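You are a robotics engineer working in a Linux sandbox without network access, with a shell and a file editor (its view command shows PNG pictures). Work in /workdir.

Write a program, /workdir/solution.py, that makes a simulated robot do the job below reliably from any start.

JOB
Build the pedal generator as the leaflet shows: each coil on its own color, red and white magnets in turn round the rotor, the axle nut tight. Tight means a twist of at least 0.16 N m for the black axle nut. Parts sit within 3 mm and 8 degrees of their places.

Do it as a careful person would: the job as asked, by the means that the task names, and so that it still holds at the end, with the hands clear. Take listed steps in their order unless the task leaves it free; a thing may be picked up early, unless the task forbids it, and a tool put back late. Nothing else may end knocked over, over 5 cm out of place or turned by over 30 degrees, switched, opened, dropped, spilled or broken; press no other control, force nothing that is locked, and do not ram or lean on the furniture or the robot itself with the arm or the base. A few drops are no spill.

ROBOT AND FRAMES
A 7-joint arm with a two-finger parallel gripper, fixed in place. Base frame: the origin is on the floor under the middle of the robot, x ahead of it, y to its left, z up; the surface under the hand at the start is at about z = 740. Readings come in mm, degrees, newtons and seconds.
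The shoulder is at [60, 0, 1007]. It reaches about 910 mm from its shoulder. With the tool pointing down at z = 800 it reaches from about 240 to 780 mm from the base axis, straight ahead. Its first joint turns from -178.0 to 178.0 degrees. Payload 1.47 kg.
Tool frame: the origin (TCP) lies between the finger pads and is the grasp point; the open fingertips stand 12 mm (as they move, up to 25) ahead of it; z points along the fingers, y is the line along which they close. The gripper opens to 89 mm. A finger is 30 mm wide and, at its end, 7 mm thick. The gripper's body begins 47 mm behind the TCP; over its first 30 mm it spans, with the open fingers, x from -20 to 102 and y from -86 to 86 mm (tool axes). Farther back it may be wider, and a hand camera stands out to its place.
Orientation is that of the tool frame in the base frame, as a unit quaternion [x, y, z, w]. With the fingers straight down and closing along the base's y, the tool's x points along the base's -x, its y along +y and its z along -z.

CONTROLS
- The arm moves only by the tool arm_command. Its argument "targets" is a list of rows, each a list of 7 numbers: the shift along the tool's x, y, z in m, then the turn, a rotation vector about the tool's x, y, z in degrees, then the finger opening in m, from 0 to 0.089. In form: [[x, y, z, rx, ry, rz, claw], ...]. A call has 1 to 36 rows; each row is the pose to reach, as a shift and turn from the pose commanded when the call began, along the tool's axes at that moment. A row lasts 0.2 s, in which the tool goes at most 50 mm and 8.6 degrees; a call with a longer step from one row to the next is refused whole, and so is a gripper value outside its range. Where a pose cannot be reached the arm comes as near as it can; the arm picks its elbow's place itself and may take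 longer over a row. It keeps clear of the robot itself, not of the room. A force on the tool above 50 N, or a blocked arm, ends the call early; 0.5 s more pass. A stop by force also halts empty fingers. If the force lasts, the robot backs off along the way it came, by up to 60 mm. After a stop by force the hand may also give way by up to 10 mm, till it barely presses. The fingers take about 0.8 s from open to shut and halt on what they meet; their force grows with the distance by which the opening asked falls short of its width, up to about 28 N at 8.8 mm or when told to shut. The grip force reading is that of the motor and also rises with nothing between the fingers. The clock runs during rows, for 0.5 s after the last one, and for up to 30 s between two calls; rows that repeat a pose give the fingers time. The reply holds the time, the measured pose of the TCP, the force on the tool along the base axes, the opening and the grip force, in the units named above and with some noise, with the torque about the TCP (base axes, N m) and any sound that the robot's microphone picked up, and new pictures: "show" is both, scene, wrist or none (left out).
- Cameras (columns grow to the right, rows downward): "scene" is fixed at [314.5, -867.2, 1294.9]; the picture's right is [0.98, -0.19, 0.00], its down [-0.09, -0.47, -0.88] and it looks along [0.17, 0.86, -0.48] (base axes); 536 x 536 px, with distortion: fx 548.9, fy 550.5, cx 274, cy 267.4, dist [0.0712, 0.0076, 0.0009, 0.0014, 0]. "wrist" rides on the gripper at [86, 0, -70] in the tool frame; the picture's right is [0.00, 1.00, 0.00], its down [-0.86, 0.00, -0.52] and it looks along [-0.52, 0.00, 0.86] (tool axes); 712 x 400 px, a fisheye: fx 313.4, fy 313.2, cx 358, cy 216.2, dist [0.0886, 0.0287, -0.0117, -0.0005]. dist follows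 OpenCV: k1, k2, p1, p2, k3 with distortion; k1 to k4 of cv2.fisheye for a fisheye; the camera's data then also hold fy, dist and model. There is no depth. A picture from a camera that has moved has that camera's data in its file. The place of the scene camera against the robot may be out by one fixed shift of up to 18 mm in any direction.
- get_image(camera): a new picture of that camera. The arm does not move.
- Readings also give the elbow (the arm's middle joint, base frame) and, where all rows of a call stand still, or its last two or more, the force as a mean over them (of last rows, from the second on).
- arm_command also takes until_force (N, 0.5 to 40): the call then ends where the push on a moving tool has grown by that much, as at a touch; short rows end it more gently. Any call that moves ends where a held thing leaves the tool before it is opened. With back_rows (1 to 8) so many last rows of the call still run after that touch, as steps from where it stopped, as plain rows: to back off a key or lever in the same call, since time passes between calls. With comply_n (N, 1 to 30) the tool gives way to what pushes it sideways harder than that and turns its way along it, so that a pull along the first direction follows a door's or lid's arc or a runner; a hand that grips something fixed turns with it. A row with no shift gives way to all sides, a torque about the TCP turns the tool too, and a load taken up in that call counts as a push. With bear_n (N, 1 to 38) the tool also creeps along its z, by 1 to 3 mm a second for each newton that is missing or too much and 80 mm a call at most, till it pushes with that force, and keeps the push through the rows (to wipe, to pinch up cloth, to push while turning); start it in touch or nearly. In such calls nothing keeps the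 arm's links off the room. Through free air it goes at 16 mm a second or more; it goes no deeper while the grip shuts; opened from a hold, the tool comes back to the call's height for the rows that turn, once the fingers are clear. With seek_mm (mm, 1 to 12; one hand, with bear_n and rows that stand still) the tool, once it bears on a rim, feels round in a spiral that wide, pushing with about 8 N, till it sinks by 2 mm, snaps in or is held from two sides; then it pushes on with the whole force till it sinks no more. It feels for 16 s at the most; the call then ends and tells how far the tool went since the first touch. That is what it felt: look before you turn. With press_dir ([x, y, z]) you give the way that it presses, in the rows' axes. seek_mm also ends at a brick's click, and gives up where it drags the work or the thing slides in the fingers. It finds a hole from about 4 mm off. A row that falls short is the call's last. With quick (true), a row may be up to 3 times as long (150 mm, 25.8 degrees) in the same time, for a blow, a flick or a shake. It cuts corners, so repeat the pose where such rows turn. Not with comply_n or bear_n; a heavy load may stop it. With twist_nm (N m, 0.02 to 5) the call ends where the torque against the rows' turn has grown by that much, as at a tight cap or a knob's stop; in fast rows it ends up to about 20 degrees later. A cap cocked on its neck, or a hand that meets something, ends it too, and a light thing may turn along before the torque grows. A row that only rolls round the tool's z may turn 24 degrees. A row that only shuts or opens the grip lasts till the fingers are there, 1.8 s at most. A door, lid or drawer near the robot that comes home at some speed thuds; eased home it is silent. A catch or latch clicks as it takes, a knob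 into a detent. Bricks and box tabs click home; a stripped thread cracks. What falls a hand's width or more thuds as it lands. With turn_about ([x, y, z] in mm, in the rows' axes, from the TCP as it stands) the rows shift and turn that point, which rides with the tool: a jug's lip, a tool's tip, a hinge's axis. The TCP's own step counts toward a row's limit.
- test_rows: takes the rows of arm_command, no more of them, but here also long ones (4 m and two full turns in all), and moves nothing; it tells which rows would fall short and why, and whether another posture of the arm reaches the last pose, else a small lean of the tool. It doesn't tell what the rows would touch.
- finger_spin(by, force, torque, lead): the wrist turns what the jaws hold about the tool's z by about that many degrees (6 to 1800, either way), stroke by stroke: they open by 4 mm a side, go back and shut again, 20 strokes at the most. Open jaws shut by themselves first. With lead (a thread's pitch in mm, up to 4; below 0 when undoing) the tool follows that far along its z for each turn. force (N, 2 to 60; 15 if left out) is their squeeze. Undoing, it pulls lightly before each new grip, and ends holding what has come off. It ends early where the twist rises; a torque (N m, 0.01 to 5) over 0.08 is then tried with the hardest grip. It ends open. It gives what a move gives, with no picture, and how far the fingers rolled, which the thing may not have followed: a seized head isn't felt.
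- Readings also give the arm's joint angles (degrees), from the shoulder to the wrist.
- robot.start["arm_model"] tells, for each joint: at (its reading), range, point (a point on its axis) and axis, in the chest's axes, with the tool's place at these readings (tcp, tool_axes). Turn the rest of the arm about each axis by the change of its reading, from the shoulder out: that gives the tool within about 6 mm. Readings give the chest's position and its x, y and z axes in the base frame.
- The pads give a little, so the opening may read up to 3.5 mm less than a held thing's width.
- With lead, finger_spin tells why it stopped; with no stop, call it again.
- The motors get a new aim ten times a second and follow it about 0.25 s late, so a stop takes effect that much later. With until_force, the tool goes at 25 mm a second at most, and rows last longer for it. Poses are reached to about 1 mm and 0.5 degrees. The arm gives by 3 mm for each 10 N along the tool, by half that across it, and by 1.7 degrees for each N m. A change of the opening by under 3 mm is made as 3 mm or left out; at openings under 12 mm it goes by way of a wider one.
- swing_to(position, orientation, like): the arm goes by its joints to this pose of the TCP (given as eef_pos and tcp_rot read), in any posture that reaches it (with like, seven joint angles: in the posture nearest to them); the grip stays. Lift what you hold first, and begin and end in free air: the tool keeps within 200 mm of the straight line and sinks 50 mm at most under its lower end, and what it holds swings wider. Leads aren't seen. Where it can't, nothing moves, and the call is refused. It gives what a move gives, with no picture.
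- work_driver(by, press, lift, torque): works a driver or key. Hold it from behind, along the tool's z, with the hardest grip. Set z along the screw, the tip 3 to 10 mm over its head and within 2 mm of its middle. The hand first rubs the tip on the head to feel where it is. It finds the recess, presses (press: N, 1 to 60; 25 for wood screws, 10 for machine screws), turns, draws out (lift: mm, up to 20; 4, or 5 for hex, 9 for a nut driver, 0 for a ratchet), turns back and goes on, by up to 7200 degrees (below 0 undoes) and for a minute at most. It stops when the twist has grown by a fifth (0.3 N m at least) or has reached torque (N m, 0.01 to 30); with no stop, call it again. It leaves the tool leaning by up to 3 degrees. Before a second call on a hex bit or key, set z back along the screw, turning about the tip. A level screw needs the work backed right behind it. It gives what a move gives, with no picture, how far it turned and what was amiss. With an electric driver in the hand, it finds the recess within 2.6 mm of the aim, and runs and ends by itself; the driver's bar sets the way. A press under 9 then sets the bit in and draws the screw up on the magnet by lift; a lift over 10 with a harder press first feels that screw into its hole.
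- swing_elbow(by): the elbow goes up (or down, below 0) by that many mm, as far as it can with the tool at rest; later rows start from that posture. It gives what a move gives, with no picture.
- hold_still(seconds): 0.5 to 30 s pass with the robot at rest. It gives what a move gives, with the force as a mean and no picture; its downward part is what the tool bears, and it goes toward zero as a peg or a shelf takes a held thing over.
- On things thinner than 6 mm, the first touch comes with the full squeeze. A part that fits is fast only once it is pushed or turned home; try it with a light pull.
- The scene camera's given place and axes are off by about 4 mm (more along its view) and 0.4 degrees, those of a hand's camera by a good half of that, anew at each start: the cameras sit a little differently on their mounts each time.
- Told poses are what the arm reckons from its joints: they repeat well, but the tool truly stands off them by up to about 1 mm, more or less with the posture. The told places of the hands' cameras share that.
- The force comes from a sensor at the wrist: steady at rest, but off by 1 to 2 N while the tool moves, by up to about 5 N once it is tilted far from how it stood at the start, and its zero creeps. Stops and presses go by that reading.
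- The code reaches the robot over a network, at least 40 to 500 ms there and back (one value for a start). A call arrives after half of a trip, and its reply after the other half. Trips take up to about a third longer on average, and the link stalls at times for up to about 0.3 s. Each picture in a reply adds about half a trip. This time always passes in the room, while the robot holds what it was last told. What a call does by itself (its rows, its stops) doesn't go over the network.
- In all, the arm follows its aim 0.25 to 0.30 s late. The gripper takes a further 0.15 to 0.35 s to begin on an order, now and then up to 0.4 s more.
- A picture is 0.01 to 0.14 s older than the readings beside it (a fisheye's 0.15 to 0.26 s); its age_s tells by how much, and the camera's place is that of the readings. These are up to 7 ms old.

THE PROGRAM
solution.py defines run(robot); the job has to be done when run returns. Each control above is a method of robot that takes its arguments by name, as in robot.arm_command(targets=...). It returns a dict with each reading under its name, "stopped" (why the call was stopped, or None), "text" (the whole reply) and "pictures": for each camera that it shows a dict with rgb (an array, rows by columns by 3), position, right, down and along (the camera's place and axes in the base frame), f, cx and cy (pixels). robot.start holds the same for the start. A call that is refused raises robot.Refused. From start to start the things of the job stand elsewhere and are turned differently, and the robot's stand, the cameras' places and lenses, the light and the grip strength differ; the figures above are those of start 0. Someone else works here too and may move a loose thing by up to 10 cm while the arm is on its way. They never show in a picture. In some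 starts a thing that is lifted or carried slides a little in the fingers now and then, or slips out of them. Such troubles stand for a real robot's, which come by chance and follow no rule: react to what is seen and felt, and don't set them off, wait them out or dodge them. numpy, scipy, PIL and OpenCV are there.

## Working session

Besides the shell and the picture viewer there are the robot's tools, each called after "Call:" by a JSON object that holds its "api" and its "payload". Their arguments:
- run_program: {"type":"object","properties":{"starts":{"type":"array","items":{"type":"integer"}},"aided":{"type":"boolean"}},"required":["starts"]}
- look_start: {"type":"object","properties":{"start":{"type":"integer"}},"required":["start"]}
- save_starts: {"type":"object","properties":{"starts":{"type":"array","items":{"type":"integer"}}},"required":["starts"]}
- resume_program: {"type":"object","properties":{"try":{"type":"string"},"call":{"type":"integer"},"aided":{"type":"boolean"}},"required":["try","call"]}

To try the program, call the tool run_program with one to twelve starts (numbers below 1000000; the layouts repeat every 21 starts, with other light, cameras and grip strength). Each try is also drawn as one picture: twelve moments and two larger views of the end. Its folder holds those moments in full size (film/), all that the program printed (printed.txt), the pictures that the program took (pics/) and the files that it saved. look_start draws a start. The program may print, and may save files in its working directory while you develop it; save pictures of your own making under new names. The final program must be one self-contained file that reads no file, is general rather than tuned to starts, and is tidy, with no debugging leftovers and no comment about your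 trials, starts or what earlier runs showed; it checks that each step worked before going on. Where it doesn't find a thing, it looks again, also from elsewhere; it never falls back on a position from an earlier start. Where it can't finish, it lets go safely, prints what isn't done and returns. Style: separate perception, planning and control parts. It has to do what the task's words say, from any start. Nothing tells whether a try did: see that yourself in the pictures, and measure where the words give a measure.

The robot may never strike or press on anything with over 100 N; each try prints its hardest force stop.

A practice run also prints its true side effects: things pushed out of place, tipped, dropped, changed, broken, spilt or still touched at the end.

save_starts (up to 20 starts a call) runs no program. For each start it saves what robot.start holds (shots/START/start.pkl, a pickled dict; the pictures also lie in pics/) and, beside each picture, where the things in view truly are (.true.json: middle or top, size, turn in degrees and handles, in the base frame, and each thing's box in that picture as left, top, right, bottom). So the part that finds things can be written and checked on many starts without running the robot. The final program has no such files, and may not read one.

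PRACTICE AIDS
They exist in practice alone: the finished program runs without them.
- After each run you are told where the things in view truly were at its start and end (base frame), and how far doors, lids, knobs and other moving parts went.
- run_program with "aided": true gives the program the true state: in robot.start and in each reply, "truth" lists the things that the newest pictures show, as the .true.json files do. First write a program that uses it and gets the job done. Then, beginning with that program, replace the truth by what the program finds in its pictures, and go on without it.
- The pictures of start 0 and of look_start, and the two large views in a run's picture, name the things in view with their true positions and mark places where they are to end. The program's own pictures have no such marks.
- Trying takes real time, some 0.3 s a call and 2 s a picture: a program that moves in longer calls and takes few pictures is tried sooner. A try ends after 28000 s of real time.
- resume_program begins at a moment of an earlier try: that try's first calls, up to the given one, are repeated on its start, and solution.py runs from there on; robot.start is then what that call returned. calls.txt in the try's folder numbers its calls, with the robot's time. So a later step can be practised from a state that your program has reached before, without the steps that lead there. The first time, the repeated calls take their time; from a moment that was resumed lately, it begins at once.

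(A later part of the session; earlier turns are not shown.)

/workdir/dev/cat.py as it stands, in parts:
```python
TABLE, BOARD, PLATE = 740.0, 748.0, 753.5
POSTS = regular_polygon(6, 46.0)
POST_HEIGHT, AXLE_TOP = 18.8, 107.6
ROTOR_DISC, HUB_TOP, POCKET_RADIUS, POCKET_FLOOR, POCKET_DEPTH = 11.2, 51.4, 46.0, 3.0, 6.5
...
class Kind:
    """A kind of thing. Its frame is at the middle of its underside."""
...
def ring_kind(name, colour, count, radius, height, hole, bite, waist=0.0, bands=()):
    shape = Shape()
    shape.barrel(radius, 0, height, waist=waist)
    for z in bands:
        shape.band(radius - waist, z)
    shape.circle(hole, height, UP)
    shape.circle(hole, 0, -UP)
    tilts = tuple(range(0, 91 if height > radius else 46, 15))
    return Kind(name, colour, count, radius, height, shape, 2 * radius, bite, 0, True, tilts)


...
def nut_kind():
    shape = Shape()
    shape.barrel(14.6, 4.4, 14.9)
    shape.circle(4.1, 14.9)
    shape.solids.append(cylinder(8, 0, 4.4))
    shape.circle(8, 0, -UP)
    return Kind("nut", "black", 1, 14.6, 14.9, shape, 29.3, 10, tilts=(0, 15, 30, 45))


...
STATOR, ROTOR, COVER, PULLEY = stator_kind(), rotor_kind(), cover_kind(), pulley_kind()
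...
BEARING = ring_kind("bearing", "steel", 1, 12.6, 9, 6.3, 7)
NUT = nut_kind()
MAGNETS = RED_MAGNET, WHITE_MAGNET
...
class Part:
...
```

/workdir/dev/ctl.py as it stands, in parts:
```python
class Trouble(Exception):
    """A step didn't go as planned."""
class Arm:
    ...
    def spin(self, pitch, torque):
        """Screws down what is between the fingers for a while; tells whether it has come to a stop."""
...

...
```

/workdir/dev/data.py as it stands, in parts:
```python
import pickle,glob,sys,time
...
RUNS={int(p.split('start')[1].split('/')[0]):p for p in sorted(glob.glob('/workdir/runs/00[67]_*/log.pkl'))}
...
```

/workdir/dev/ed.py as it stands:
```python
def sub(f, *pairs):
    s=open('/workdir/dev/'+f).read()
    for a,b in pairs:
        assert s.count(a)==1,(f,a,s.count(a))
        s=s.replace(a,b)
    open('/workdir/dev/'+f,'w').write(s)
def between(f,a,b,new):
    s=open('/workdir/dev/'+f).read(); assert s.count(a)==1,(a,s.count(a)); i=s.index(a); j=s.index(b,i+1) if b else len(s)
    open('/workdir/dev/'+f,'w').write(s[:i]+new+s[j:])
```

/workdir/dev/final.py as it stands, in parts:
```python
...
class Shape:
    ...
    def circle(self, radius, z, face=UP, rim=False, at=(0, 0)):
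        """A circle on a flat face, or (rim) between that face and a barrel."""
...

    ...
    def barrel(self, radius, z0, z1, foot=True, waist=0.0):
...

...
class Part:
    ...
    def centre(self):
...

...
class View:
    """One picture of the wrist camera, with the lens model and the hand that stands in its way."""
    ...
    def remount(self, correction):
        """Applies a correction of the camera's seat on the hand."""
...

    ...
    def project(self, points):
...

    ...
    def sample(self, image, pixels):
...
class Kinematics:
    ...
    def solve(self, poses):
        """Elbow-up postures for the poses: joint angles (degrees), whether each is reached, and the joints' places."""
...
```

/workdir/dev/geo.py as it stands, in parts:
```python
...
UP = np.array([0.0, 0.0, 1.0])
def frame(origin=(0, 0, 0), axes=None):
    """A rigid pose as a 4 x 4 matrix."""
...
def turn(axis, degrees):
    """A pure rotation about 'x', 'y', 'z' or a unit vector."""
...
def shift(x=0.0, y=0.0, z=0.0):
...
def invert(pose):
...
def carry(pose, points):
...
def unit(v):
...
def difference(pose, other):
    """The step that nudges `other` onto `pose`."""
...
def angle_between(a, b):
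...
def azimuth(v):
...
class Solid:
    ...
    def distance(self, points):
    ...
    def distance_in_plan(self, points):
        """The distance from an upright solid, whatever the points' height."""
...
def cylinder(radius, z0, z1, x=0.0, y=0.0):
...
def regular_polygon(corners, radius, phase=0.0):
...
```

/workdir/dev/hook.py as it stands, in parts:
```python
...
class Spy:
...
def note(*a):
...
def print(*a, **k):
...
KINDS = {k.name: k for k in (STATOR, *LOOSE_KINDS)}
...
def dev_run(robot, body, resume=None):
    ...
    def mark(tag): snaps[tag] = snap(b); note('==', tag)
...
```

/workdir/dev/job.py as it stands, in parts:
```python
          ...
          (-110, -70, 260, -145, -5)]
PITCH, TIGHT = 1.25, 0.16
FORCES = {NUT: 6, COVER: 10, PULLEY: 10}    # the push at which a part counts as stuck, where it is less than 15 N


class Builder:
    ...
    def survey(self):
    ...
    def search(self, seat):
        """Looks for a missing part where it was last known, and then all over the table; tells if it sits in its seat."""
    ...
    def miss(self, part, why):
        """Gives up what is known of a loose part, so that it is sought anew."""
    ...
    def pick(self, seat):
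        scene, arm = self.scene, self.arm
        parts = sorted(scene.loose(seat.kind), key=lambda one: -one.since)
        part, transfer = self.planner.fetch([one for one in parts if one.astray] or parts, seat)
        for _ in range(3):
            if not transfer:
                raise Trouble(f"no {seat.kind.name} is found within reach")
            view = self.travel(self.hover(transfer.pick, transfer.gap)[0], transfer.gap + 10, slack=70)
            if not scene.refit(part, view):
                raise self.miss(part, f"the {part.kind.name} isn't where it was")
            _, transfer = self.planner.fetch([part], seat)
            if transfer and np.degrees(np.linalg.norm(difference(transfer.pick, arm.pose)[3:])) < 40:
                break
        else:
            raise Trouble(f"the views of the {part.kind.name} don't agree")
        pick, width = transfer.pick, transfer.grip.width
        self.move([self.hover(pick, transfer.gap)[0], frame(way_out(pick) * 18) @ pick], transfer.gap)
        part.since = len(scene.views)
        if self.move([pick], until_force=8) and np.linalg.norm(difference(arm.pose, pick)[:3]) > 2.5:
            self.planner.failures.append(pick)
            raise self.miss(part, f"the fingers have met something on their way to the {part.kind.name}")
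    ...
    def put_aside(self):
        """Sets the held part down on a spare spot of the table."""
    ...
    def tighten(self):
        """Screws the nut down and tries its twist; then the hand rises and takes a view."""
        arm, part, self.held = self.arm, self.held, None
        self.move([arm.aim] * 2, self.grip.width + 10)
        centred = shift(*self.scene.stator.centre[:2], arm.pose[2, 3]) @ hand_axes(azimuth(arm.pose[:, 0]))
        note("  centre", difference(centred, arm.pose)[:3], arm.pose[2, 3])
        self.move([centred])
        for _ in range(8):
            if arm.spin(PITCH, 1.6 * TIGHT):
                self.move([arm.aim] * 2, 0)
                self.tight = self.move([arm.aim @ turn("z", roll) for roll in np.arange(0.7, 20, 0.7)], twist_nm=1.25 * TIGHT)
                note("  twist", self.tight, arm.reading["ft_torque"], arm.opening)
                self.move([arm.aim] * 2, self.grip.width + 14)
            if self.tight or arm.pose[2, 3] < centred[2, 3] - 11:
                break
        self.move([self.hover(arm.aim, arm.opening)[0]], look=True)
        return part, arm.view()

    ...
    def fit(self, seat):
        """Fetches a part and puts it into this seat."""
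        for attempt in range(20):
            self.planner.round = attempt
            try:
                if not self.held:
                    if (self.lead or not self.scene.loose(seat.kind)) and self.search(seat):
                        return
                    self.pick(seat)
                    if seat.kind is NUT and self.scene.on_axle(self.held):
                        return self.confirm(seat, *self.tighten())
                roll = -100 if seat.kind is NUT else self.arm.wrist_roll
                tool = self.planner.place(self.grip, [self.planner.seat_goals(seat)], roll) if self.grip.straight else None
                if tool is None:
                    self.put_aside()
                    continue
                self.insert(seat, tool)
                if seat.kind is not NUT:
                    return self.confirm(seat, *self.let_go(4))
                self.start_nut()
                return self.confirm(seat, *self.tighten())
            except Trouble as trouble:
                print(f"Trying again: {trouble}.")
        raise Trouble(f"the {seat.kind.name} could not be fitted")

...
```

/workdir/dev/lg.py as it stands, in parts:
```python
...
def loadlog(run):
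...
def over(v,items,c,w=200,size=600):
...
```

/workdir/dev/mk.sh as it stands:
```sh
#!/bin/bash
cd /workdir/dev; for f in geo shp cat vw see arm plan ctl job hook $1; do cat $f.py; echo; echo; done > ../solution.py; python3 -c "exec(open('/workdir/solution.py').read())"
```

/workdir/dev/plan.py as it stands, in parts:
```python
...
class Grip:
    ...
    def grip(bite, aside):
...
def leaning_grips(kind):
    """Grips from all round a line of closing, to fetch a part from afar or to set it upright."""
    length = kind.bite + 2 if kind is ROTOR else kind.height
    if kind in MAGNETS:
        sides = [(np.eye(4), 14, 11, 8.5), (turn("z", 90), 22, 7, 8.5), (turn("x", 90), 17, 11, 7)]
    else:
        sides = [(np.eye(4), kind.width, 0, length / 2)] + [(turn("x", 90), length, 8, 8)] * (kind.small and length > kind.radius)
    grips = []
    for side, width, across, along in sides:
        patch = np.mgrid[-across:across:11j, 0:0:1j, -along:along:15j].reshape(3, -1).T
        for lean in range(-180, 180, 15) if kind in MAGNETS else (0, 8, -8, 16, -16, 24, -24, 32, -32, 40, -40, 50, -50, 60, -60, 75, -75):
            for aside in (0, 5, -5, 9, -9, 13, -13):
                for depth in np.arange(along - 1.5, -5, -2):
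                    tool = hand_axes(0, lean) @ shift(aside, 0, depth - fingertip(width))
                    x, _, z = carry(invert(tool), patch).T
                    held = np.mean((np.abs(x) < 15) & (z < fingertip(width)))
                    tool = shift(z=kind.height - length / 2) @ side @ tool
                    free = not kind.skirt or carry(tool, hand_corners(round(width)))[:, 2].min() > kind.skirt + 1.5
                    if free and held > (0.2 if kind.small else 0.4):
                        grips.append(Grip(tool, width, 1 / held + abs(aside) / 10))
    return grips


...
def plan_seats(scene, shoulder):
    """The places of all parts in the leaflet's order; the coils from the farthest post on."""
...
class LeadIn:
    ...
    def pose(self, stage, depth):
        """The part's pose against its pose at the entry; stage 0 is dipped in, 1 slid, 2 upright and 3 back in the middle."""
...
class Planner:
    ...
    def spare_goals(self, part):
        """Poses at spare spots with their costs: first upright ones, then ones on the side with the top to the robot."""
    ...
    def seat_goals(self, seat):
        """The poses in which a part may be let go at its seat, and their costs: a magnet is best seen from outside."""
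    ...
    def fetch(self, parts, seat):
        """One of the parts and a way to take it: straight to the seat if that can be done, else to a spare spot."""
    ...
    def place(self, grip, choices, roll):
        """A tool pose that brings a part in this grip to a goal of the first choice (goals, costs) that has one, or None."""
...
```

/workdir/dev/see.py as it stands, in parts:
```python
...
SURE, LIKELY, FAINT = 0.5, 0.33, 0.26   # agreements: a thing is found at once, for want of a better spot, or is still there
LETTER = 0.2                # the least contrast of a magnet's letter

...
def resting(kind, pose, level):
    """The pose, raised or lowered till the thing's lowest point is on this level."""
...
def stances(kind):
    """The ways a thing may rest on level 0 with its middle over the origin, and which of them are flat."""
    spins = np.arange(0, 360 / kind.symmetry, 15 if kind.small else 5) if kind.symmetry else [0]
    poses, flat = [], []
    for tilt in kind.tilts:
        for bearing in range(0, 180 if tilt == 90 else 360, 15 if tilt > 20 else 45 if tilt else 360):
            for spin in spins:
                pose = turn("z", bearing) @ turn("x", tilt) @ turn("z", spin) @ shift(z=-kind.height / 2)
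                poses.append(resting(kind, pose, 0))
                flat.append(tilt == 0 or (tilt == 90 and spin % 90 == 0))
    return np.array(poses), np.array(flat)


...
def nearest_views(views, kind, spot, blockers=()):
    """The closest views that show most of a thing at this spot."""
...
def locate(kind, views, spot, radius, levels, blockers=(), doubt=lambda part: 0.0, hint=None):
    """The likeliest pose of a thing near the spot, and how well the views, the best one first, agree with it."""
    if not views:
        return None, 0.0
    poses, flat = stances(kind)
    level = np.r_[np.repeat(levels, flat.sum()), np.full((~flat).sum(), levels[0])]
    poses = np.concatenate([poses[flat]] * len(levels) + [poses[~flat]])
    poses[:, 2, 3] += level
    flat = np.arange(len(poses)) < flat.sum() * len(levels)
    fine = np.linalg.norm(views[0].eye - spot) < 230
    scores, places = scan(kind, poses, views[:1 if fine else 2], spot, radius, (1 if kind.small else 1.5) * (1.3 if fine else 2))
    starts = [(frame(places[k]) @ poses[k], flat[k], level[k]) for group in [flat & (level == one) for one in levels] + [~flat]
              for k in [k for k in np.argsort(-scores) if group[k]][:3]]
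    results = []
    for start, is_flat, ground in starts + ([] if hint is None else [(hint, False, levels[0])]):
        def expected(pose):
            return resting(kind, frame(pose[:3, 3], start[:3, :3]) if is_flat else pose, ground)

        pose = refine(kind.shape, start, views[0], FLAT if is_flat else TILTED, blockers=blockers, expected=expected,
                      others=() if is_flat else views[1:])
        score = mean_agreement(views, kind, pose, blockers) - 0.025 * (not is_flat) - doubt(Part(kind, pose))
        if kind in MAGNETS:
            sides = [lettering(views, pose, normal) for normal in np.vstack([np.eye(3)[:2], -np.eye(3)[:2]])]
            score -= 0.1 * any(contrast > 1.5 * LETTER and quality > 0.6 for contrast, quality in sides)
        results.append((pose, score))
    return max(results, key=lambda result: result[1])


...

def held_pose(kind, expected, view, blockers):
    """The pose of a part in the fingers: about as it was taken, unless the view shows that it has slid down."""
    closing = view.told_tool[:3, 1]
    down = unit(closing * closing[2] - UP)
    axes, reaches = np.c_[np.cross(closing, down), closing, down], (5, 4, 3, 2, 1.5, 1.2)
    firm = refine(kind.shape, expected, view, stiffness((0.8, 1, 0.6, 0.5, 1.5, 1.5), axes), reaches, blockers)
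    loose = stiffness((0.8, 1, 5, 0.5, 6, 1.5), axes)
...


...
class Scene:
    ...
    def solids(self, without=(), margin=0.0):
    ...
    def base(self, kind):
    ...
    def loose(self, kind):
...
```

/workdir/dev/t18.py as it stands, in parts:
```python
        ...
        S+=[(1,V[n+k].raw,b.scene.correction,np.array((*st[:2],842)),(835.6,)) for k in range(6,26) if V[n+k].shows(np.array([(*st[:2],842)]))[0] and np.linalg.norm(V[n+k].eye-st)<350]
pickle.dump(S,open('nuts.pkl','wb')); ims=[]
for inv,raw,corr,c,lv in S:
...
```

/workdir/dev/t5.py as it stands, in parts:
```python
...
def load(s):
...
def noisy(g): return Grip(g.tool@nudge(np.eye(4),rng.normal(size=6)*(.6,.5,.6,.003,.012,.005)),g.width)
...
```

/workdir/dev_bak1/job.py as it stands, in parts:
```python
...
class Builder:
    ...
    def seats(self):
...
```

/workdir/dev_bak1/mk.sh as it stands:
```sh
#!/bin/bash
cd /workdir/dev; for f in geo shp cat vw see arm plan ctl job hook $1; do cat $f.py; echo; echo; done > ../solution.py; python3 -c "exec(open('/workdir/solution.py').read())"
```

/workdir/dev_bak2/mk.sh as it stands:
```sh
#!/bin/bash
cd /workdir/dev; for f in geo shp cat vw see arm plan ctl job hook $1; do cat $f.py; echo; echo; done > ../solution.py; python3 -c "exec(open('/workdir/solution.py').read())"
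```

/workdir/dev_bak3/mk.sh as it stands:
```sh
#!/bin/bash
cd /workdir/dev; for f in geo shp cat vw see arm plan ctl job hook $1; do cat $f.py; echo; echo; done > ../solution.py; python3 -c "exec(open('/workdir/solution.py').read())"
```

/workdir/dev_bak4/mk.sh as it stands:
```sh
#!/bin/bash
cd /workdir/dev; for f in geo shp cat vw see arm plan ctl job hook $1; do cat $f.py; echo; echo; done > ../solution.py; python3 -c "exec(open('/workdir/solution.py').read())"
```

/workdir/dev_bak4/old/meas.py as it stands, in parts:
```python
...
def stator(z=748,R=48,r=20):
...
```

View /tmp/a.png

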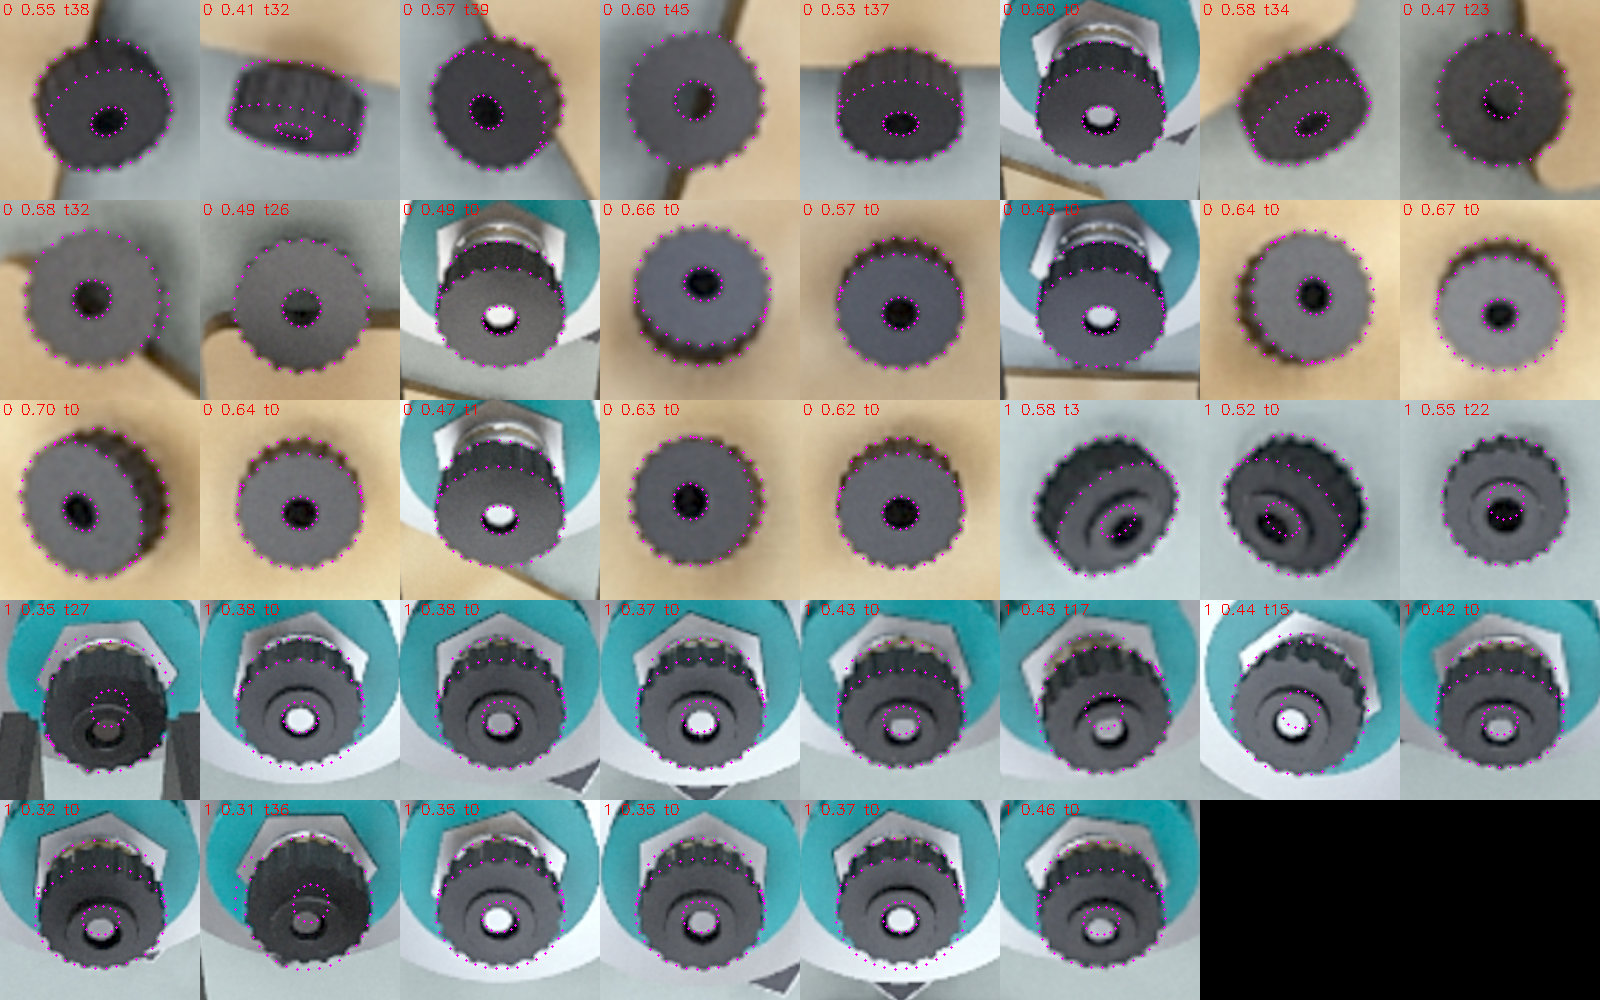

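```bash
cd /workdir/dev; cp -r /workdir/dev /workdir/dev_bak5; python3 - <<'E'
exec(open('ed.py').read())
sub('cat.py',('''    shape.solids.append(cylinder(8, 0, 4.4))
    shape.circle(8, 0, -UP)
    return Kind("nut", "black", 1, 14.6, 14.9, shape, 29.3, 10, tilts=(0, 15, 30, 45))''',
'''    shape.solids.append(cylinder(7.8, 0, NUT_COLLAR))
    shape.circle(7.8, 0, -UP)
    shape.circle(4.1, 0, -UP)
    return Kind("nut", "black", 1, 14.6, 14.9, shape, 29.3, 10, tilts=(0, 15, 30, 45, 70, 90, 110, 145, 160, 180))'''),
('shape.barrel(14.6, 4.4, 14.9)','shape.barrel(14.6, NUT_COLLAR, 14.9)'),
('POST_HEIGHT, AXLE_TOP = 18.8, 107.6','POST_HEIGHT, AXLE_TOP, NUT_COLLAR = 18.8, 107.6, 4.4'),
('tilts = tuple(range(0, 91 if height > radius else 46, 15))','tilts = tuple(range(0, 91, 15)) if height > radius else (0, 15, 30, 45, 90)'))
sub('see.py',('''range(0, 180 if tilt == 90 else 360, 15 if tilt > 20 else 45 if tilt else 360):''','''range(0, 180 if tilt == 90 and kind is not NUT else 360, 15 if 20 < tilt < 160 else 45 if tilt % 180 else 360):'''),
('flat.append(tilt == 0 or','flat.append(tilt % 180 == 0 or'),
('''    results = []
    for start, is_flat, ground in starts''','''    if kind is NUT:
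        starts += [(resting(kind, pose @ NUT_OVER, ground), is_flat, ground) for pose, is_flat, ground in starts]
    results = []
    for start, is_flat, ground in starts'''),
('''        results.append((pose, score))
''','''        if kind is NUT:
            score -= 0.15 * wrong_face(views, pose)
        results.append((pose, score))
'''),
('''def held_pose(''','''def wrong_face(views, pose):
    """How clearly (0 to 1) the nut's face that is seen best belies this pose: its top is plain, its underside has a collar."""
    def quality(view):
        way = view.eye - pose[:3, 3]
        return abs(way @ pose[:3, 2]) / (way @ way)

    view = max(views, key=quality)
    top = carry(invert(pose), view.eye)[2] > NUT.height / 2
    rings = [np.c_[regular_polygon(24, radius), np.full(24, NUT.height if top else NUT_COLLAR)] for radius in (6.5, 8, 9.5, 11)]
    shade = view.sample(view.image, view.project(carry(pose, rings))).mean(-1)
    roughness = np.percentile(np.abs(np.diff(shade, axis=0)), 88) / (np.median(shade) + 10)
    DBG.append(roughness)
    collar = np.clip((roughness - 0.07) / 0.06, 0, 1)
    return collar if top else 1 - collar


def held_pose('''),
('''LETTER = 0.2 ''','''NUT_OVER = shift(z=NUT_COLLAR + NUT.height) @ turn("x", 180)    # turns the nut over and leaves its rim in place
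DBG = []
LETTER = 0.2 '''))
E
cat > t19.py <<'E'
from lg import *
S=pickle.load(open('nuts.pkl','rb')); ims=[]
for inv,raw,corr,c,lv in S:
    v=View(*raw); v.remount(corr); pose,sc=locate(NUT,[v],c,8,lv); wrong_face([v],pose); r=DBG[-1]
    im=over(v,[(NUT,pose)],v.project(Part(NUT,pose).centre),50*300/np.linalg.norm(v.eye-c),200); im=np.uint8(255*(im/255)**0.6); cv2.putText(im,'%d %.2f t%.0f r%.2f'%(inv,sc,Part(NUT,pose).tilt,r),(2,14),0,0.55,(255,0,0),2); ims.append(im)
ims+=[ims[0]*0]*(-len(ims)%8); cv2.imwrite('/tmp/a.png',np.vstack([np.hstack(ims[k:k+8]) for k in range(0,len(ims),8)])[...,::-1])
for s in list(RUNS)[:20]:
    V,T=survey(s); t=[t for t in T if 'nut' in t['name']]
    if t:
        c=np.array(t[0]['centre']); vs=nearest_views(V,NUT,c); pose,sc=locate(NUT,vs,c,8,(TABLE,BOARD)); wrong_face(vs,pose); print(s,t[0].get('tilt'),'%.0f %.2f r%.3f'%(Part(NUT,pose).tilt,sc,DBG[-1]),end=' | ')
E
time python3 t19.py
```

```text
real	0m15.766s
user	0m15.380s
sys	0m0.503s
```

View /tmp/a.png

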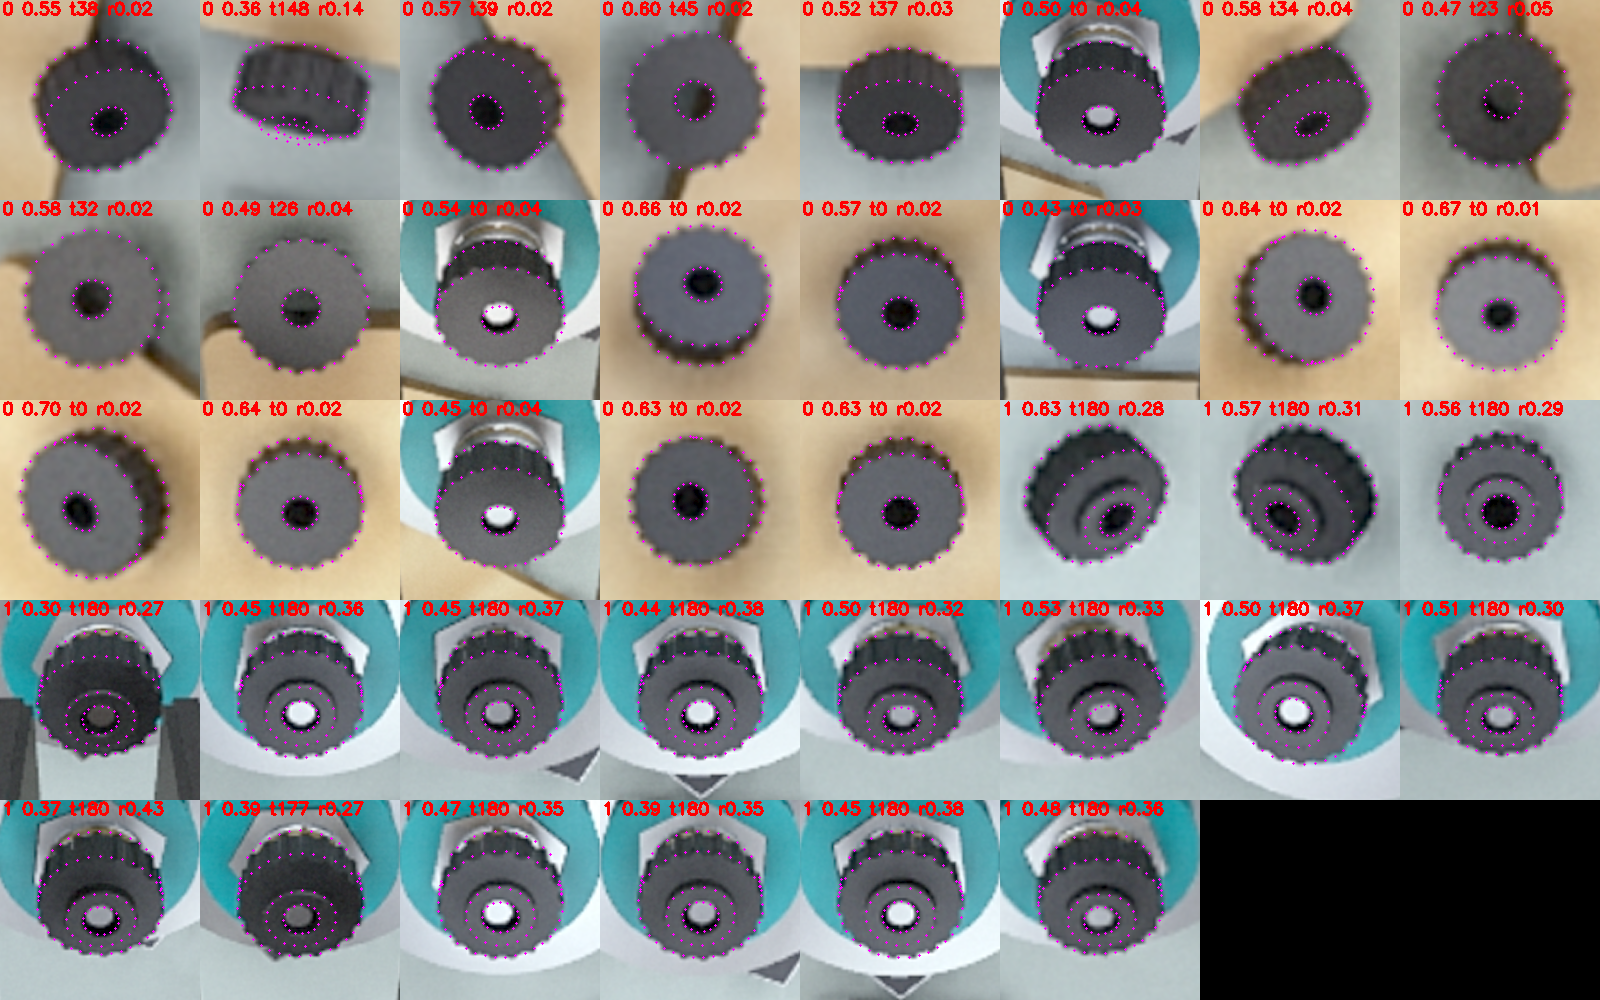

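```bash
cd /workdir/dev; python3 - <<'E'
exec(open('ed.py').read())
between('see.py','def wrong_face(','def held_pose(','''def wrong_face(views, pose):
    """How clearly (0 to 1) the nut's face that is seen best belies this pose: its top is plain, its underside has a collar."""
    eyes = carry(invert(pose), [view.eye for view in views]) - (0, 0, NUT.height / 2)
    best = np.argmax(np.abs(eyes[:, 2]) / (eyes * eyes).sum(1))
    view, facing = views[best], unit(eyes[best])[2]
    rings = [np.c_[regular_polygon(24, radius), np.full(24, NUT.height if facing > 0 else NUT_COLLAR)] for radius in (6.5, 8, 9.5, 11)]
    shade = view.sample(view.image, view.project(carry(pose, rings))).mean(-1)
    roughness = np.percentile(np.abs(np.diff(shade, axis=0)), 88) / (np.median(shade) + 10)
    collar = np.interp(roughness, (0.07, 0.18), (0, 1))
    return (collar if facing > 0 else 1 - collar) * np.interp(abs(facing), (0.3, 0.6), (0, 1))


''')
sub('see.py',('DBG = []\n',''))
sub('plan.py',('''    length = kind.bite + 2 if kind is ROTOR else kind.height
''','''    length = {ROTOR: kind.bite + 2, NUT: kind.height - NUT_COLLAR}.get(kind, kind.height)
    leans = range(-180, 180, 15) if kind in (*MAGNETS, NUT) else (0, 8, -8, 16, -16, 24, -24, 32, -32, 40, -40, 50, -50, 60, -60, 75, -75)
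'''),
('''        for lean in range(-180, 180, 15) if kind in MAGNETS else (0, 8, -8, 16, -16, 24, -24, 32, -32, 40, -40, 50, -50, 60, -60, 75, -75):
''','''        for lean in leans:
'''))
sub('job.py',('''        for _ in range(8):
            if arm.spin(''','''        for _ in range(5):
            height = arm.pose[2, 3]
            if arm.spin('''),
('''            if self.tight or arm.pose[2, 3] < centred[2, 3] - 11:
''','''            if self.tight or not centred[2, 3] - 11 < arm.pose[2, 3] < height - PITCH:
'''),
('''"""Screws the nut down and tries its twist; then''','''"""Screws the nut down as long as it sinks, and tries its twist; then'''),
('''PITCH, TIGHT = 1.25, 0.16
''','''PITCH, TIGHT = 1.25, 0.16
PATIENCE = 1800             # seconds, after which a step that keeps failing is given up
'''),
('''                print(f"Trying again: {trouble}.")
''','''                if self.arm.reading["time_s"] > PATIENCE:
                    raise
                print(f"Trying again: {trouble}.")
'''),
('''        part, transfer = self.planner.fetch([one for one in parts if one.astray] or parts, seat)
        for _ in range(3):
            if not transfer:
                raise Trouble(f"no {seat.kind.name} is found within reach")
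''','''        if not parts:
            raise Trouble(f"no {seat.kind.name} is found")
        parts = [one for one in parts if one.astray] or parts
        part, transfer = self.planner.fetch(parts, seat)
        if not transfer:
            raise self.miss(parts[0], f"there is no way to take the {seat.kind.name}")
        for _ in range(3):
'''),
('''            if transfer and np.degrees(np.linalg.norm(difference(transfer.pick, arm.pose)[3:])) < 40:
''','''            if not transfer:
                raise Trouble(f"the {part.kind.name} can't be taken as it lies")
            if np.degrees(np.linalg.norm(difference(transfer.pick, arm.pose)[3:])) < 40:
'''))
E
cat > t20.py <<'E'
from t5 import *
rng=np.random.default_rng(int(sys.argv[1]))
for s in map(int,sys.argv[2:]):
  for kind,tilt in ((NUT,180),(NUT,180),(NUT,90),(BEARING,90)):
    b=load(s); sc=b.scene; pl=b.planner; seats=plan_seats(sc,b.shoulder); seat=[x for x in seats if x.kind is kind][0]
    if not sc.loose(kind): continue
    home=sc.loose(kind)[0].centre; sc.parts=[]
    for x in seats[:seats.index(seat)]: base=sc.base(x.base); sc.parts.append(Part(x.kind,base.pose@x.pose,base=base))
    while True:
        spot=home+(sc.stator.centre-home)*rng.random()+np.r_[rng.normal(size=2)*70,0]
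        d=[x.distance_in_plan(spot) for x in sc.boards]
        if min(x.distance_in_plan(spot) for x in sc.stator.solids+sc.fixtures[:-1])>17 and min(np.abs(d))>15 and sc.fixtures[-1].distance(spot)>15: break
    sc.parts.append(Part(kind,resting(kind,frame(spot)@turn('z',rng.uniform(0,360))@turn('x',tilt)@shift(z=-kind.height/2),BOARD if min(d)<0 else TABLE)))
    txt='%d %s %d r%.0f:'%(s,kind.name,tilt,np.hypot(*(spot[:2]-[60,0])))
    for k in range(5):
        t1=time.time(); part,tr=pl.fetch(sc.loose(kind),seat)
        if tr is None: txt+=' FAIL'; break
        sc.parts.remove(part); g=noisy(tr.grip); j0=b.arm.kinematics.solve([tr.pick])[0][0,6]
        tool=pl.place(g,[pl.seat_goals(seat)],j0) if tr.grip.straight else None; direct=tool is not None; t=part.tilt
        if not direct:
            tool=pl.place(g,list(pl.spare_goals(part)),j0)
            if tool is None: txt+=' NOPLACE'; break
        txt+=' %s(t%.0f c%.1f l%.0f,%.0f %.0fs)'%('d' if direct else 'R',t,tr.grip.cost,angle_between(tr.pick[:3,2],-UP),angle_between(tool[:3,2],-UP),time.time()-t1)
        if direct: break
        part.pose=tool@invert(g.tool); sc.parts.append(part)
        if part.tilt<20: part.pose=shift(*part.centre[:2],740)@turn('z',azimuth(part.pose[:,0]))
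    print(txt,flush=True)
E
cat > t21.py <<'E'
from lg import *
for s in list(RUNS):
    V,T=survey(s); d=pickle.load(open(f'scene{s}.pkl','rb')); out='%d'%s
    if s in ():continue
    for n,p in d['parts']:
        if n in ('nut','bearing'):
            k=KINDS[n]; P=Part(k,p); vs=nearest_views(V,k,P.centre); pose,sc=locate(k,vs,P.centre,8,(TABLE,BOARD)); out+=' %s %.0f>%.0f %.2f'%(n,P.tilt,Part(k,pose).tilt,sc)
    print(out,end=' | ')
E
nproc; (python3 t20.py 0 12 22 23 24 25 > /tmp/o1 2>&1 &  python3 t20.py 1 26 27 29 30 31 > /tmp/o2 2>&1 & python3 t21.py > /tmp/o3 2>&1; wait); cat /tmp/o1 /tmp/o2 /tmp/o3
```

```text
2
12 nut 180 r566: R(t180 c3.0 l46,30 11s) R(t90 c1.4 l45,30 1s) d(t0 c0.0 l0,0 0s)
12 nut 180 r495: R(t180 c3.0 l46,30 2s) R(t90 c1.4 l45,30 1s) d(t0 c0.0 l0,0 0s)
12 nut 90 r587: R(t90 c1.9 l15,16 3s) R(t90 c1.4 l45,29 1s) d(t0 c0.0 l0,0 0s)
12 bearing 90 r619: R(t90 c3.0 l58,18 1s) d(t0 c0.0 l0,0 0s)
22 nut 180 r642: R(t180 c3.0 l15,60 1s) R(t90 c1.4 l45,30 1s) d(t0 c0.0 l0,0 0s)
22 nut 180 r596: R(t180 c3.0 l46,31 9s) R(t90 c1.4 l45,30 0s) d(t0 c0.0 l0,0 0s)
22 nut 90 r461: R(t90 c1.5 l21,60 0s) d(t0 c0.0 l0,0 0s)
22 bearing 90 r471: R(t90 c1.6 l15,14 1s) R(t90 c2.0 l15,60 1s) d(t0 c0.0 l0,1 0s)
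23 nut 180 r497: R(t180 c3.0 l46,29 1s) R(t90 c1.4 l45,30 1s) d(t0 c0.0 l0,1 0s)
23 nut 180 r577: R(t180 c2.8 l61,15 1s) R(t90 c1.4 l45,30 0s) d(t0 c0.0 l0,0 0s)
23 nut 90 r601: R(t90 c1.8 l30,46 0s) d(t0 c0.0 l0,1 0s)
23 bearing 90 r624: R(t90 c2.0 l15,60 0s) d(t0 c0.0 l0,1 0s)
24 nut 180 r607: R(t180 c2.8 l60,16 1s) R(t90 c1.4 l45,31 0s) d(t0 c0.0 l0,0 0s)
24 nut 180 r532: R(t180 c3.0 l46,30 6s) R(t90 c1.4 l45,30 0s) d(t0 c0.0 l0,1 0s)
24 nut 90 r573: R(t90 c1.4 l45,29 0s) d(t0 c0.0 l0,2 0s)
24 bearing 90 r634: R(t90 c2.0 l15,61 0s) d(t0 c0.0 l0,0 0s)
25 nut 180 r534: R(t180 c3.0 l45,30 0s) R(t90 c1.4 l45,31 1s) d(t0 c0.0 l0,1 0s)
25 nut 180 r665: R(t180 c3.0 l45,31 7s) R(t90 c1.4 l45,30 0s) d(t0 c0.0 l0,1 0s)
25 nut 90 r734: R(t90 c2.1 l60,30 0s) d(t0 c0.0 l0,1 0s)
25 bearing 90 r675: R(t90 c3.0 l50,25 1s) d(t0 c0.0 l0,0 0s)
26 nut 180 r587: R(t180 c2.8 l60,15 1s) R(t90 c1.4 l45,30 0s) d(t0 c0.0 l0,0 0s)
26 nut 180 r629: R(t180 c3.0 l46,30 10s) R(t90 c1.4 l45,30 1s) d(t0 c0.0 l0,0 0s)
26 nut 90 r554: R(t90 c1.0 l0,1 2s) R(t90 c1.4 l45,29 1s) d(t0 c0.0 l0,0 0s)
26 bearing 90 r470: R(t90 c2.0 l21,16 2s) R(t90 c2.0 l15,60 0s) d(t0 c0.0 l0,0 0s)
27 nut 180 r727: R(t180 c2.8 l61,15 7s) R(t90 c1.4 l45,30 1s) d(t0 c0.0 l0,1 0s)
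27 nut 180 r484: R(t180 c3.0 l45,30 8s) R(t90 c1.4 l45,30 1s) d(t0 c0.0 l0,1 0s)
27 nut 90 r664: R(t90 c1.5 l15,60 0s) d(t0 c0.0 l0,1 0s)
27 bearing 90 r382: R(t90 c2.0 l15,60 0s) d(t0 c0.0 l0,1 0s)
29 nut 180 r559: R(t180 c3.0 l46,29 9s) R(t90 c1.5 l21,60 1s) d(t0 c0.0 l0,1 0s)
29 nut 180 r725: R(t180 c3.0 l45,30 3s) R(t90 c1.4 l45,30 0s) d(t0 c0.0 l0,0 0s)
29 nut 90 r401: R(t90 c2.1 l60,14 1s) d(t0 c0.0 l0,1 0s)
29 bearing 90 r340: R(t90 c2.0 l15,60 1s) d(t0 c0.0 l0,1 0s)
30 nut 180 r691: R(t180 c2.8 l61,16 4s) R(t90 c1.4 l45,31 1s) d(t0 c0.0 l0,0 0s)
30 nut 180 r422: R(t180 c2.1 l15,60 1s) R(t90 c1.4 l45,30 1s) d(t0 c0.0 l0,1 0s)
30 nut 90 r581: R(t90 c2.1 l60,29 1s) d(t0 c0.0 l0,2 0s)
30 bearing 90 r559: R(t90 c2.0 l15,61 1s) d(t0 c0.0 l0,0 0s)
31 nut 180 r563: R(t180 c3.0 l46,30 7s) R(t90 c1.4 l45,31 0s) d(t0 c0.0 l0,1 0s)
31 nut 180 r585: R(t180 c2.1 l15,59 1s) R(t90 c1.4 l45,30 0s) d(t0 c0.0 l0,1 0s)
31 nut 90 r609: R(t90 c1.8 l30,45 0s) d(t0 c0.0 l0,1 0s)
31 bearing 90 r527: R(t90 c2.0 l15,60 1s) d(t0 c0.0 l0,0 0s)
12 nut 37>35 0.54 bearing 0>0 0.71 | 7 nut 0>0 0.67 bearing 0>0 0.77 | 22 nut 0>0 0.49 bearing 0>0 0.54 | 23 nut 41>39 0.44 bearing 0>0 0.56 | 24 nut 36>33 0.50 bearing 31>26 0.40 | 25 nut 0>0 0.38 bearing 0>0 0.55 | 26 nut 0>2 0.55 bearing 36>41 0.40 | 27 nut 0>0 0.60 bearing 0>0 0.62 | 29 nut 0>0 0.56 bearing 0>0 0.44 | 30 nut 0>0 0.49 bearing 0>4 0.54 | 31 nut 0>0 0.67 bearing 0>0 0.65 | 32 nut 0>0 0.66 bearing 0>0 0.53 | 
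```

```bash
cd /workdir/dev; cat > r16.py <<'E'
def run(robot):
    def body(b, mark):
        b.survey(); seats = plan_seats(b.scene, b.shoulder); seat = seats[19]; sc = b.scene
        T = lambda: [(t['centre'], t.get('tilt')) for t in b.arm.reading.get('truth', []) if 'nut' in t['name']]
        real = sc.refit; nut = sc.loose(NUT)[0]; nut.pose = nut.pose @ NUT_OVER
        def lie(part, view):
            part.pose = part.pose @ NUT_OVER; ok = real(part, view); note('truth', T()); part.pose = part.pose @ NUT_OVER; return ok
        def true(part, view):
            ok = real(part, view); note('truth', T()); return ok
        sc.refit = lie
        for k in range(3):
            mark('a%d' % k); b.pick(seat); b.put_aside()
            if nut.tilt < 50: break
        sc.refit = true
        for k in range(5):
            mark('b%d' % k)
            try:
                if b.lead or not sc.loose(NUT): b.search(seat)
                b.pick(seat); s = b.grip.straight; b.put_aside()
                if s: break
            except Trouble as t: print(t)
        mark('end'); note('truth', T())
    dev_run(robot, body)
E
./mk.sh r16
```

```text
(no output)
```

Call:
{"api": "run_program", "payload": {"starts": [50], "aided": true}}

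```text
start 50: the program ran to its end; ended at 168 s after 61 calls; force stops 0; side effects: none; picture: runs/038_start50/film.png
truly, at the start (base frame, mm): stator plate middle [494.0, -120.0, 794.0], turned -40.0 degrees; yellow coil middle [555.0, 135.0, 758.0], turned -90.0 degrees; green coil middle [568.0, 250.0, 758.0], turned 26.0 degrees; blue coil middle [596.0, 81.0, 758.0], turned 177.0 degrees; yellow coil middle [404.0, 133.0, 750.0], turned 155.0 degrees; green coil middle [501.0, 135.0, 758.0], turned -90.0 degrees; blue coil middle [507.0, 222.0, 758.0], turned 21.0 degrees; brass axle sleeve middle [749.0, 61.0, 751.0], turned 85.0 degrees; magnet rotor middle [713.0, 192.0, 774.0], turned -176.0 degrees; north magnet middle [480.0, -265.0, 756.0], turned -51.0 degrees; south magnet middle [516.0, -282.0, 756.0], turned -94.0 degrees; north magnet middle [545.0, -509.0, 751.0], turned 132.0 degrees; south magnet middle [568.0, -358.0, 756.0], turned 79.0 degrees; north magnet middle [386.0, -363.0, 748.0], turned -67.0 degrees; south magnet middle [366.0, -278.0, 748.0], turned -144.0 degrees; north magnet middle [469.0, -344.0, 756.0], turned -63.0 degrees
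truly, at the end (base frame, mm): stator plate middle [494.0, -120.0, 794.0], turned -40.0 degrees; yellow coil middle [555.0, 135.0, 758.0], turned -90.0 degrees; green coil middle [568.0, 250.0, 758.0], turned 26.0 degrees; blue coil middle [596.0, 81.0, 758.0], turned 177.0 degrees; yellow coil middle [404.0, 133.0, 750.0], turned 155.0 degrees; green coil middle [501.0, 135.0, 758.0], turned -90.0 degrees; blue coil middle [507.0, 222.0, 758.0], turned 21.0 degrees; brass axle sleeve middle [749.0, 61.0, 751.0], turned 85.0 degrees; magnet rotor middle [713.0, 192.0, 774.0], turned -176.0 degrees; north magnet middle [480.0, -265.0, 756.0], turned -51.0 degrees; south magnet middle [516.0, -282.0, 756.0], turned -94.0 degrees; north magnet middle [545.0, -509.0, 751.0], turned 132.0 degrees; south magnet middle [568.0, -358.0, 756.0], turned 79.0 degrees; north magnet middle [386.0, -363.0, 748.0], turned -67.0 degrees; south magnet middle [366.0, -278.0, 748.0], turned -144.0 degrees; north magnet middle [469.0, -344.0, 756.0], turned -63.0 degrees
```

```bash
cd /workdir; sed -n '21,$p' runs/038*/notes.txt | cut -c1-170
```

```text
9 21 == a0
11 45   swing [-13.9 -10.7   0.7 121.4   0.1  69.5 117.9] None
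12 48 refit nut [0.23 0.67 0.  ] tilt 0>0 score 0.60 1.00
12 48 truth []
14 52   at pick [ 1.08  0.32  0.78 -0.08 -0.13  0.25] [-14.2  68.5 -14.3  57.4 -47.6  75.  121.4]
15 54   grip 29.2 23.9 [-1.6 -2.7  0. ] [ 0.14 -0.09  0.01] straight False
16 58     slide -1.2 tilt 3.0 gain 0.05
16 58   in hand [-0.42 -0.53 -0.15  0.07 -0.18  0.11] 0.19 1.00
16 58     truth-before [ 23.11 -83.64 133.07] truth-fit [ 23.54 -83.09 133.23] north magnet 0 90
18 62 STOP: stopped in row 4: the force on the tool changed by as much as was asked; the commanded pose now lies on the row's line, as far along as the tool got
18 62   set down True [-0.06  0.29  1.57]
20 65 == a1
21 69 refit nut [-2.46  1.48 -1.6 ] tilt 90>90 score 0.67 1.00
21 69 truth []
23 74   at pick [ 0.16  0.21  0.47 -0.06  0.01  0.1 ] [-51.6  15.9  12.5 141.3 -80.1  48.1 147.9]
24 75   grip 29.2 24.2 [-1.1 -2.3 -0.9] [ 0.15 -0.08  0.  ] straight False
25 80     slide -1.6 tilt -0.3 gain 0.09
25 80   in hand [-0.86  0.29 -0.67  0.02  0.75  0.12] 0.51 1.00
25 80     truth-before [-13.96  46.17 146.57] truth-fit [-13.04  45.9  147.17] north magnet 0 16
27 84 STOP: stopped in row 5: the force on the tool changed by as much as was asked; the commanded pose now lies on the row's line, as far along as the tool got
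27 84   set down True [-0.36  0.67 -1.21]
29 87 == b0
30 91 refit nut [-0.73 -0.79 -0.57] tilt 15>180 score 0.56 1.00
30 91 truth []
31 95 refit nut [ 0.36  0.53 -0.  ] tilt 180>180 score 0.59 1.00
31 95 truth []
33 100   at pick [ 0.1   0.29 -0.13 -0.01  0.31  0.09] [-20.5  23.1 -43.9 130.1  43.   46.9  38.5]
34 102   grip 30.0 23.4 [0.9 0.7 0.2] [-0.1   0.14  0.01] straight False
35 106     slide -1.9 tilt -4.4 gain 0.05
35 106   in hand [-0.04  0.75 -0.08 -0.14  0.    0.08] 0.21 1.00
35 106     truth-before [-157.98   -2.62  -21.45] truth-fit [-157.94   -3.38  -21.37] north magnet 0 90
37 110   set down True [0.11 0.13 2.06]
39 113 == b1
40 117 refit nut [ 1.5  -2.61 -2.07] tilt 90>90 score 0.60 1.00
40 117 truth []
42 126   swing [ -55.9  -11.1   -4.3  121.6   -0.7   69.3 -124.8] None
43 129 refit nut [-0.84  0.01 -0.  ] tilt 90>90 score 0.65 1.00
43 129 truth []
45 133   at pick [-0.46 -0.19 -0.23  0.07  0.08  0.  ] [ -60.8   17.3  -16.3  139.5   79.    49.8 -147.3]
46 135   grip 28.8 24.3 [2.8 1.3 1.1] [-0.15  0.4  -0.13] straight False
47 139     slide 0.1 tilt 2.0 gain 0.01
47 139   in hand [ 0.04  0.16 -0.19 -0.    0.48 -0.04] 0.51 1.00
47 139     truth-before [ 58.03  96.93 105.9 ] truth-fit [ 58.04  96.76 106.05] north magnet 0 16
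49 143   set down True [-0.6  -0.5   0.71]
51 146 == b2
52 151 refit nut [ 0.44  0.75 -2.5 ] tilt 15>0 score 0.70 1.00
52 151 truth []
53 154 refit nut [-0.23 -0.29  0.  ] tilt 0>0 score 0.63 1.00
53 154 truth []
55 157   at pick [ 0.28 -0.09  0.09  0.    0.    0.29] [-96.3  17.5  36.8 136.7 -20.5  30.7   3.9]
56 159   grip 29.6 23.5 [0.5 0.  0.3] [0.02 0.08 0.  ] straight True
57 161     slide -0.1 tilt 0.7 gain 0.01
57 161   in hand [-0.11  0.25 -0.06  0.02  0.37 -0.  ] 0.47 1.00
57 161     truth-before [ 51.4  -82.96 118.59] truth-fit [ 51.56 -83.21 118.64] north magnet 0 0
59 164   set down True [0.41 0.22 0.16]
61 168 == end
61 168 truth []
```

```bash
cd /workdir/dev; cat > t22.py <<'E'
from lg import *
b,L=loadlog('038'); V=b.scene.views; ims=[]
for tag in ('a0','a1','b0','b1','b2'):
    s=L['snaps'][tag]; p=[Part(NUT,x[1]) for x in s['parts'] if x[0]=='nut'][0]; v=V[s['nviews']]
    im=over(v,[],v.project(p.centre),70*300/np.linalg.norm(v.eye-p.centre),300); ims.append(np.uint8(255*(im/255)**0.6))
cv2.imwrite('/tmp/a.png',np.hstack(ims)[...,::-1])
E
python3 t22.py
```

```text
(no output)
```

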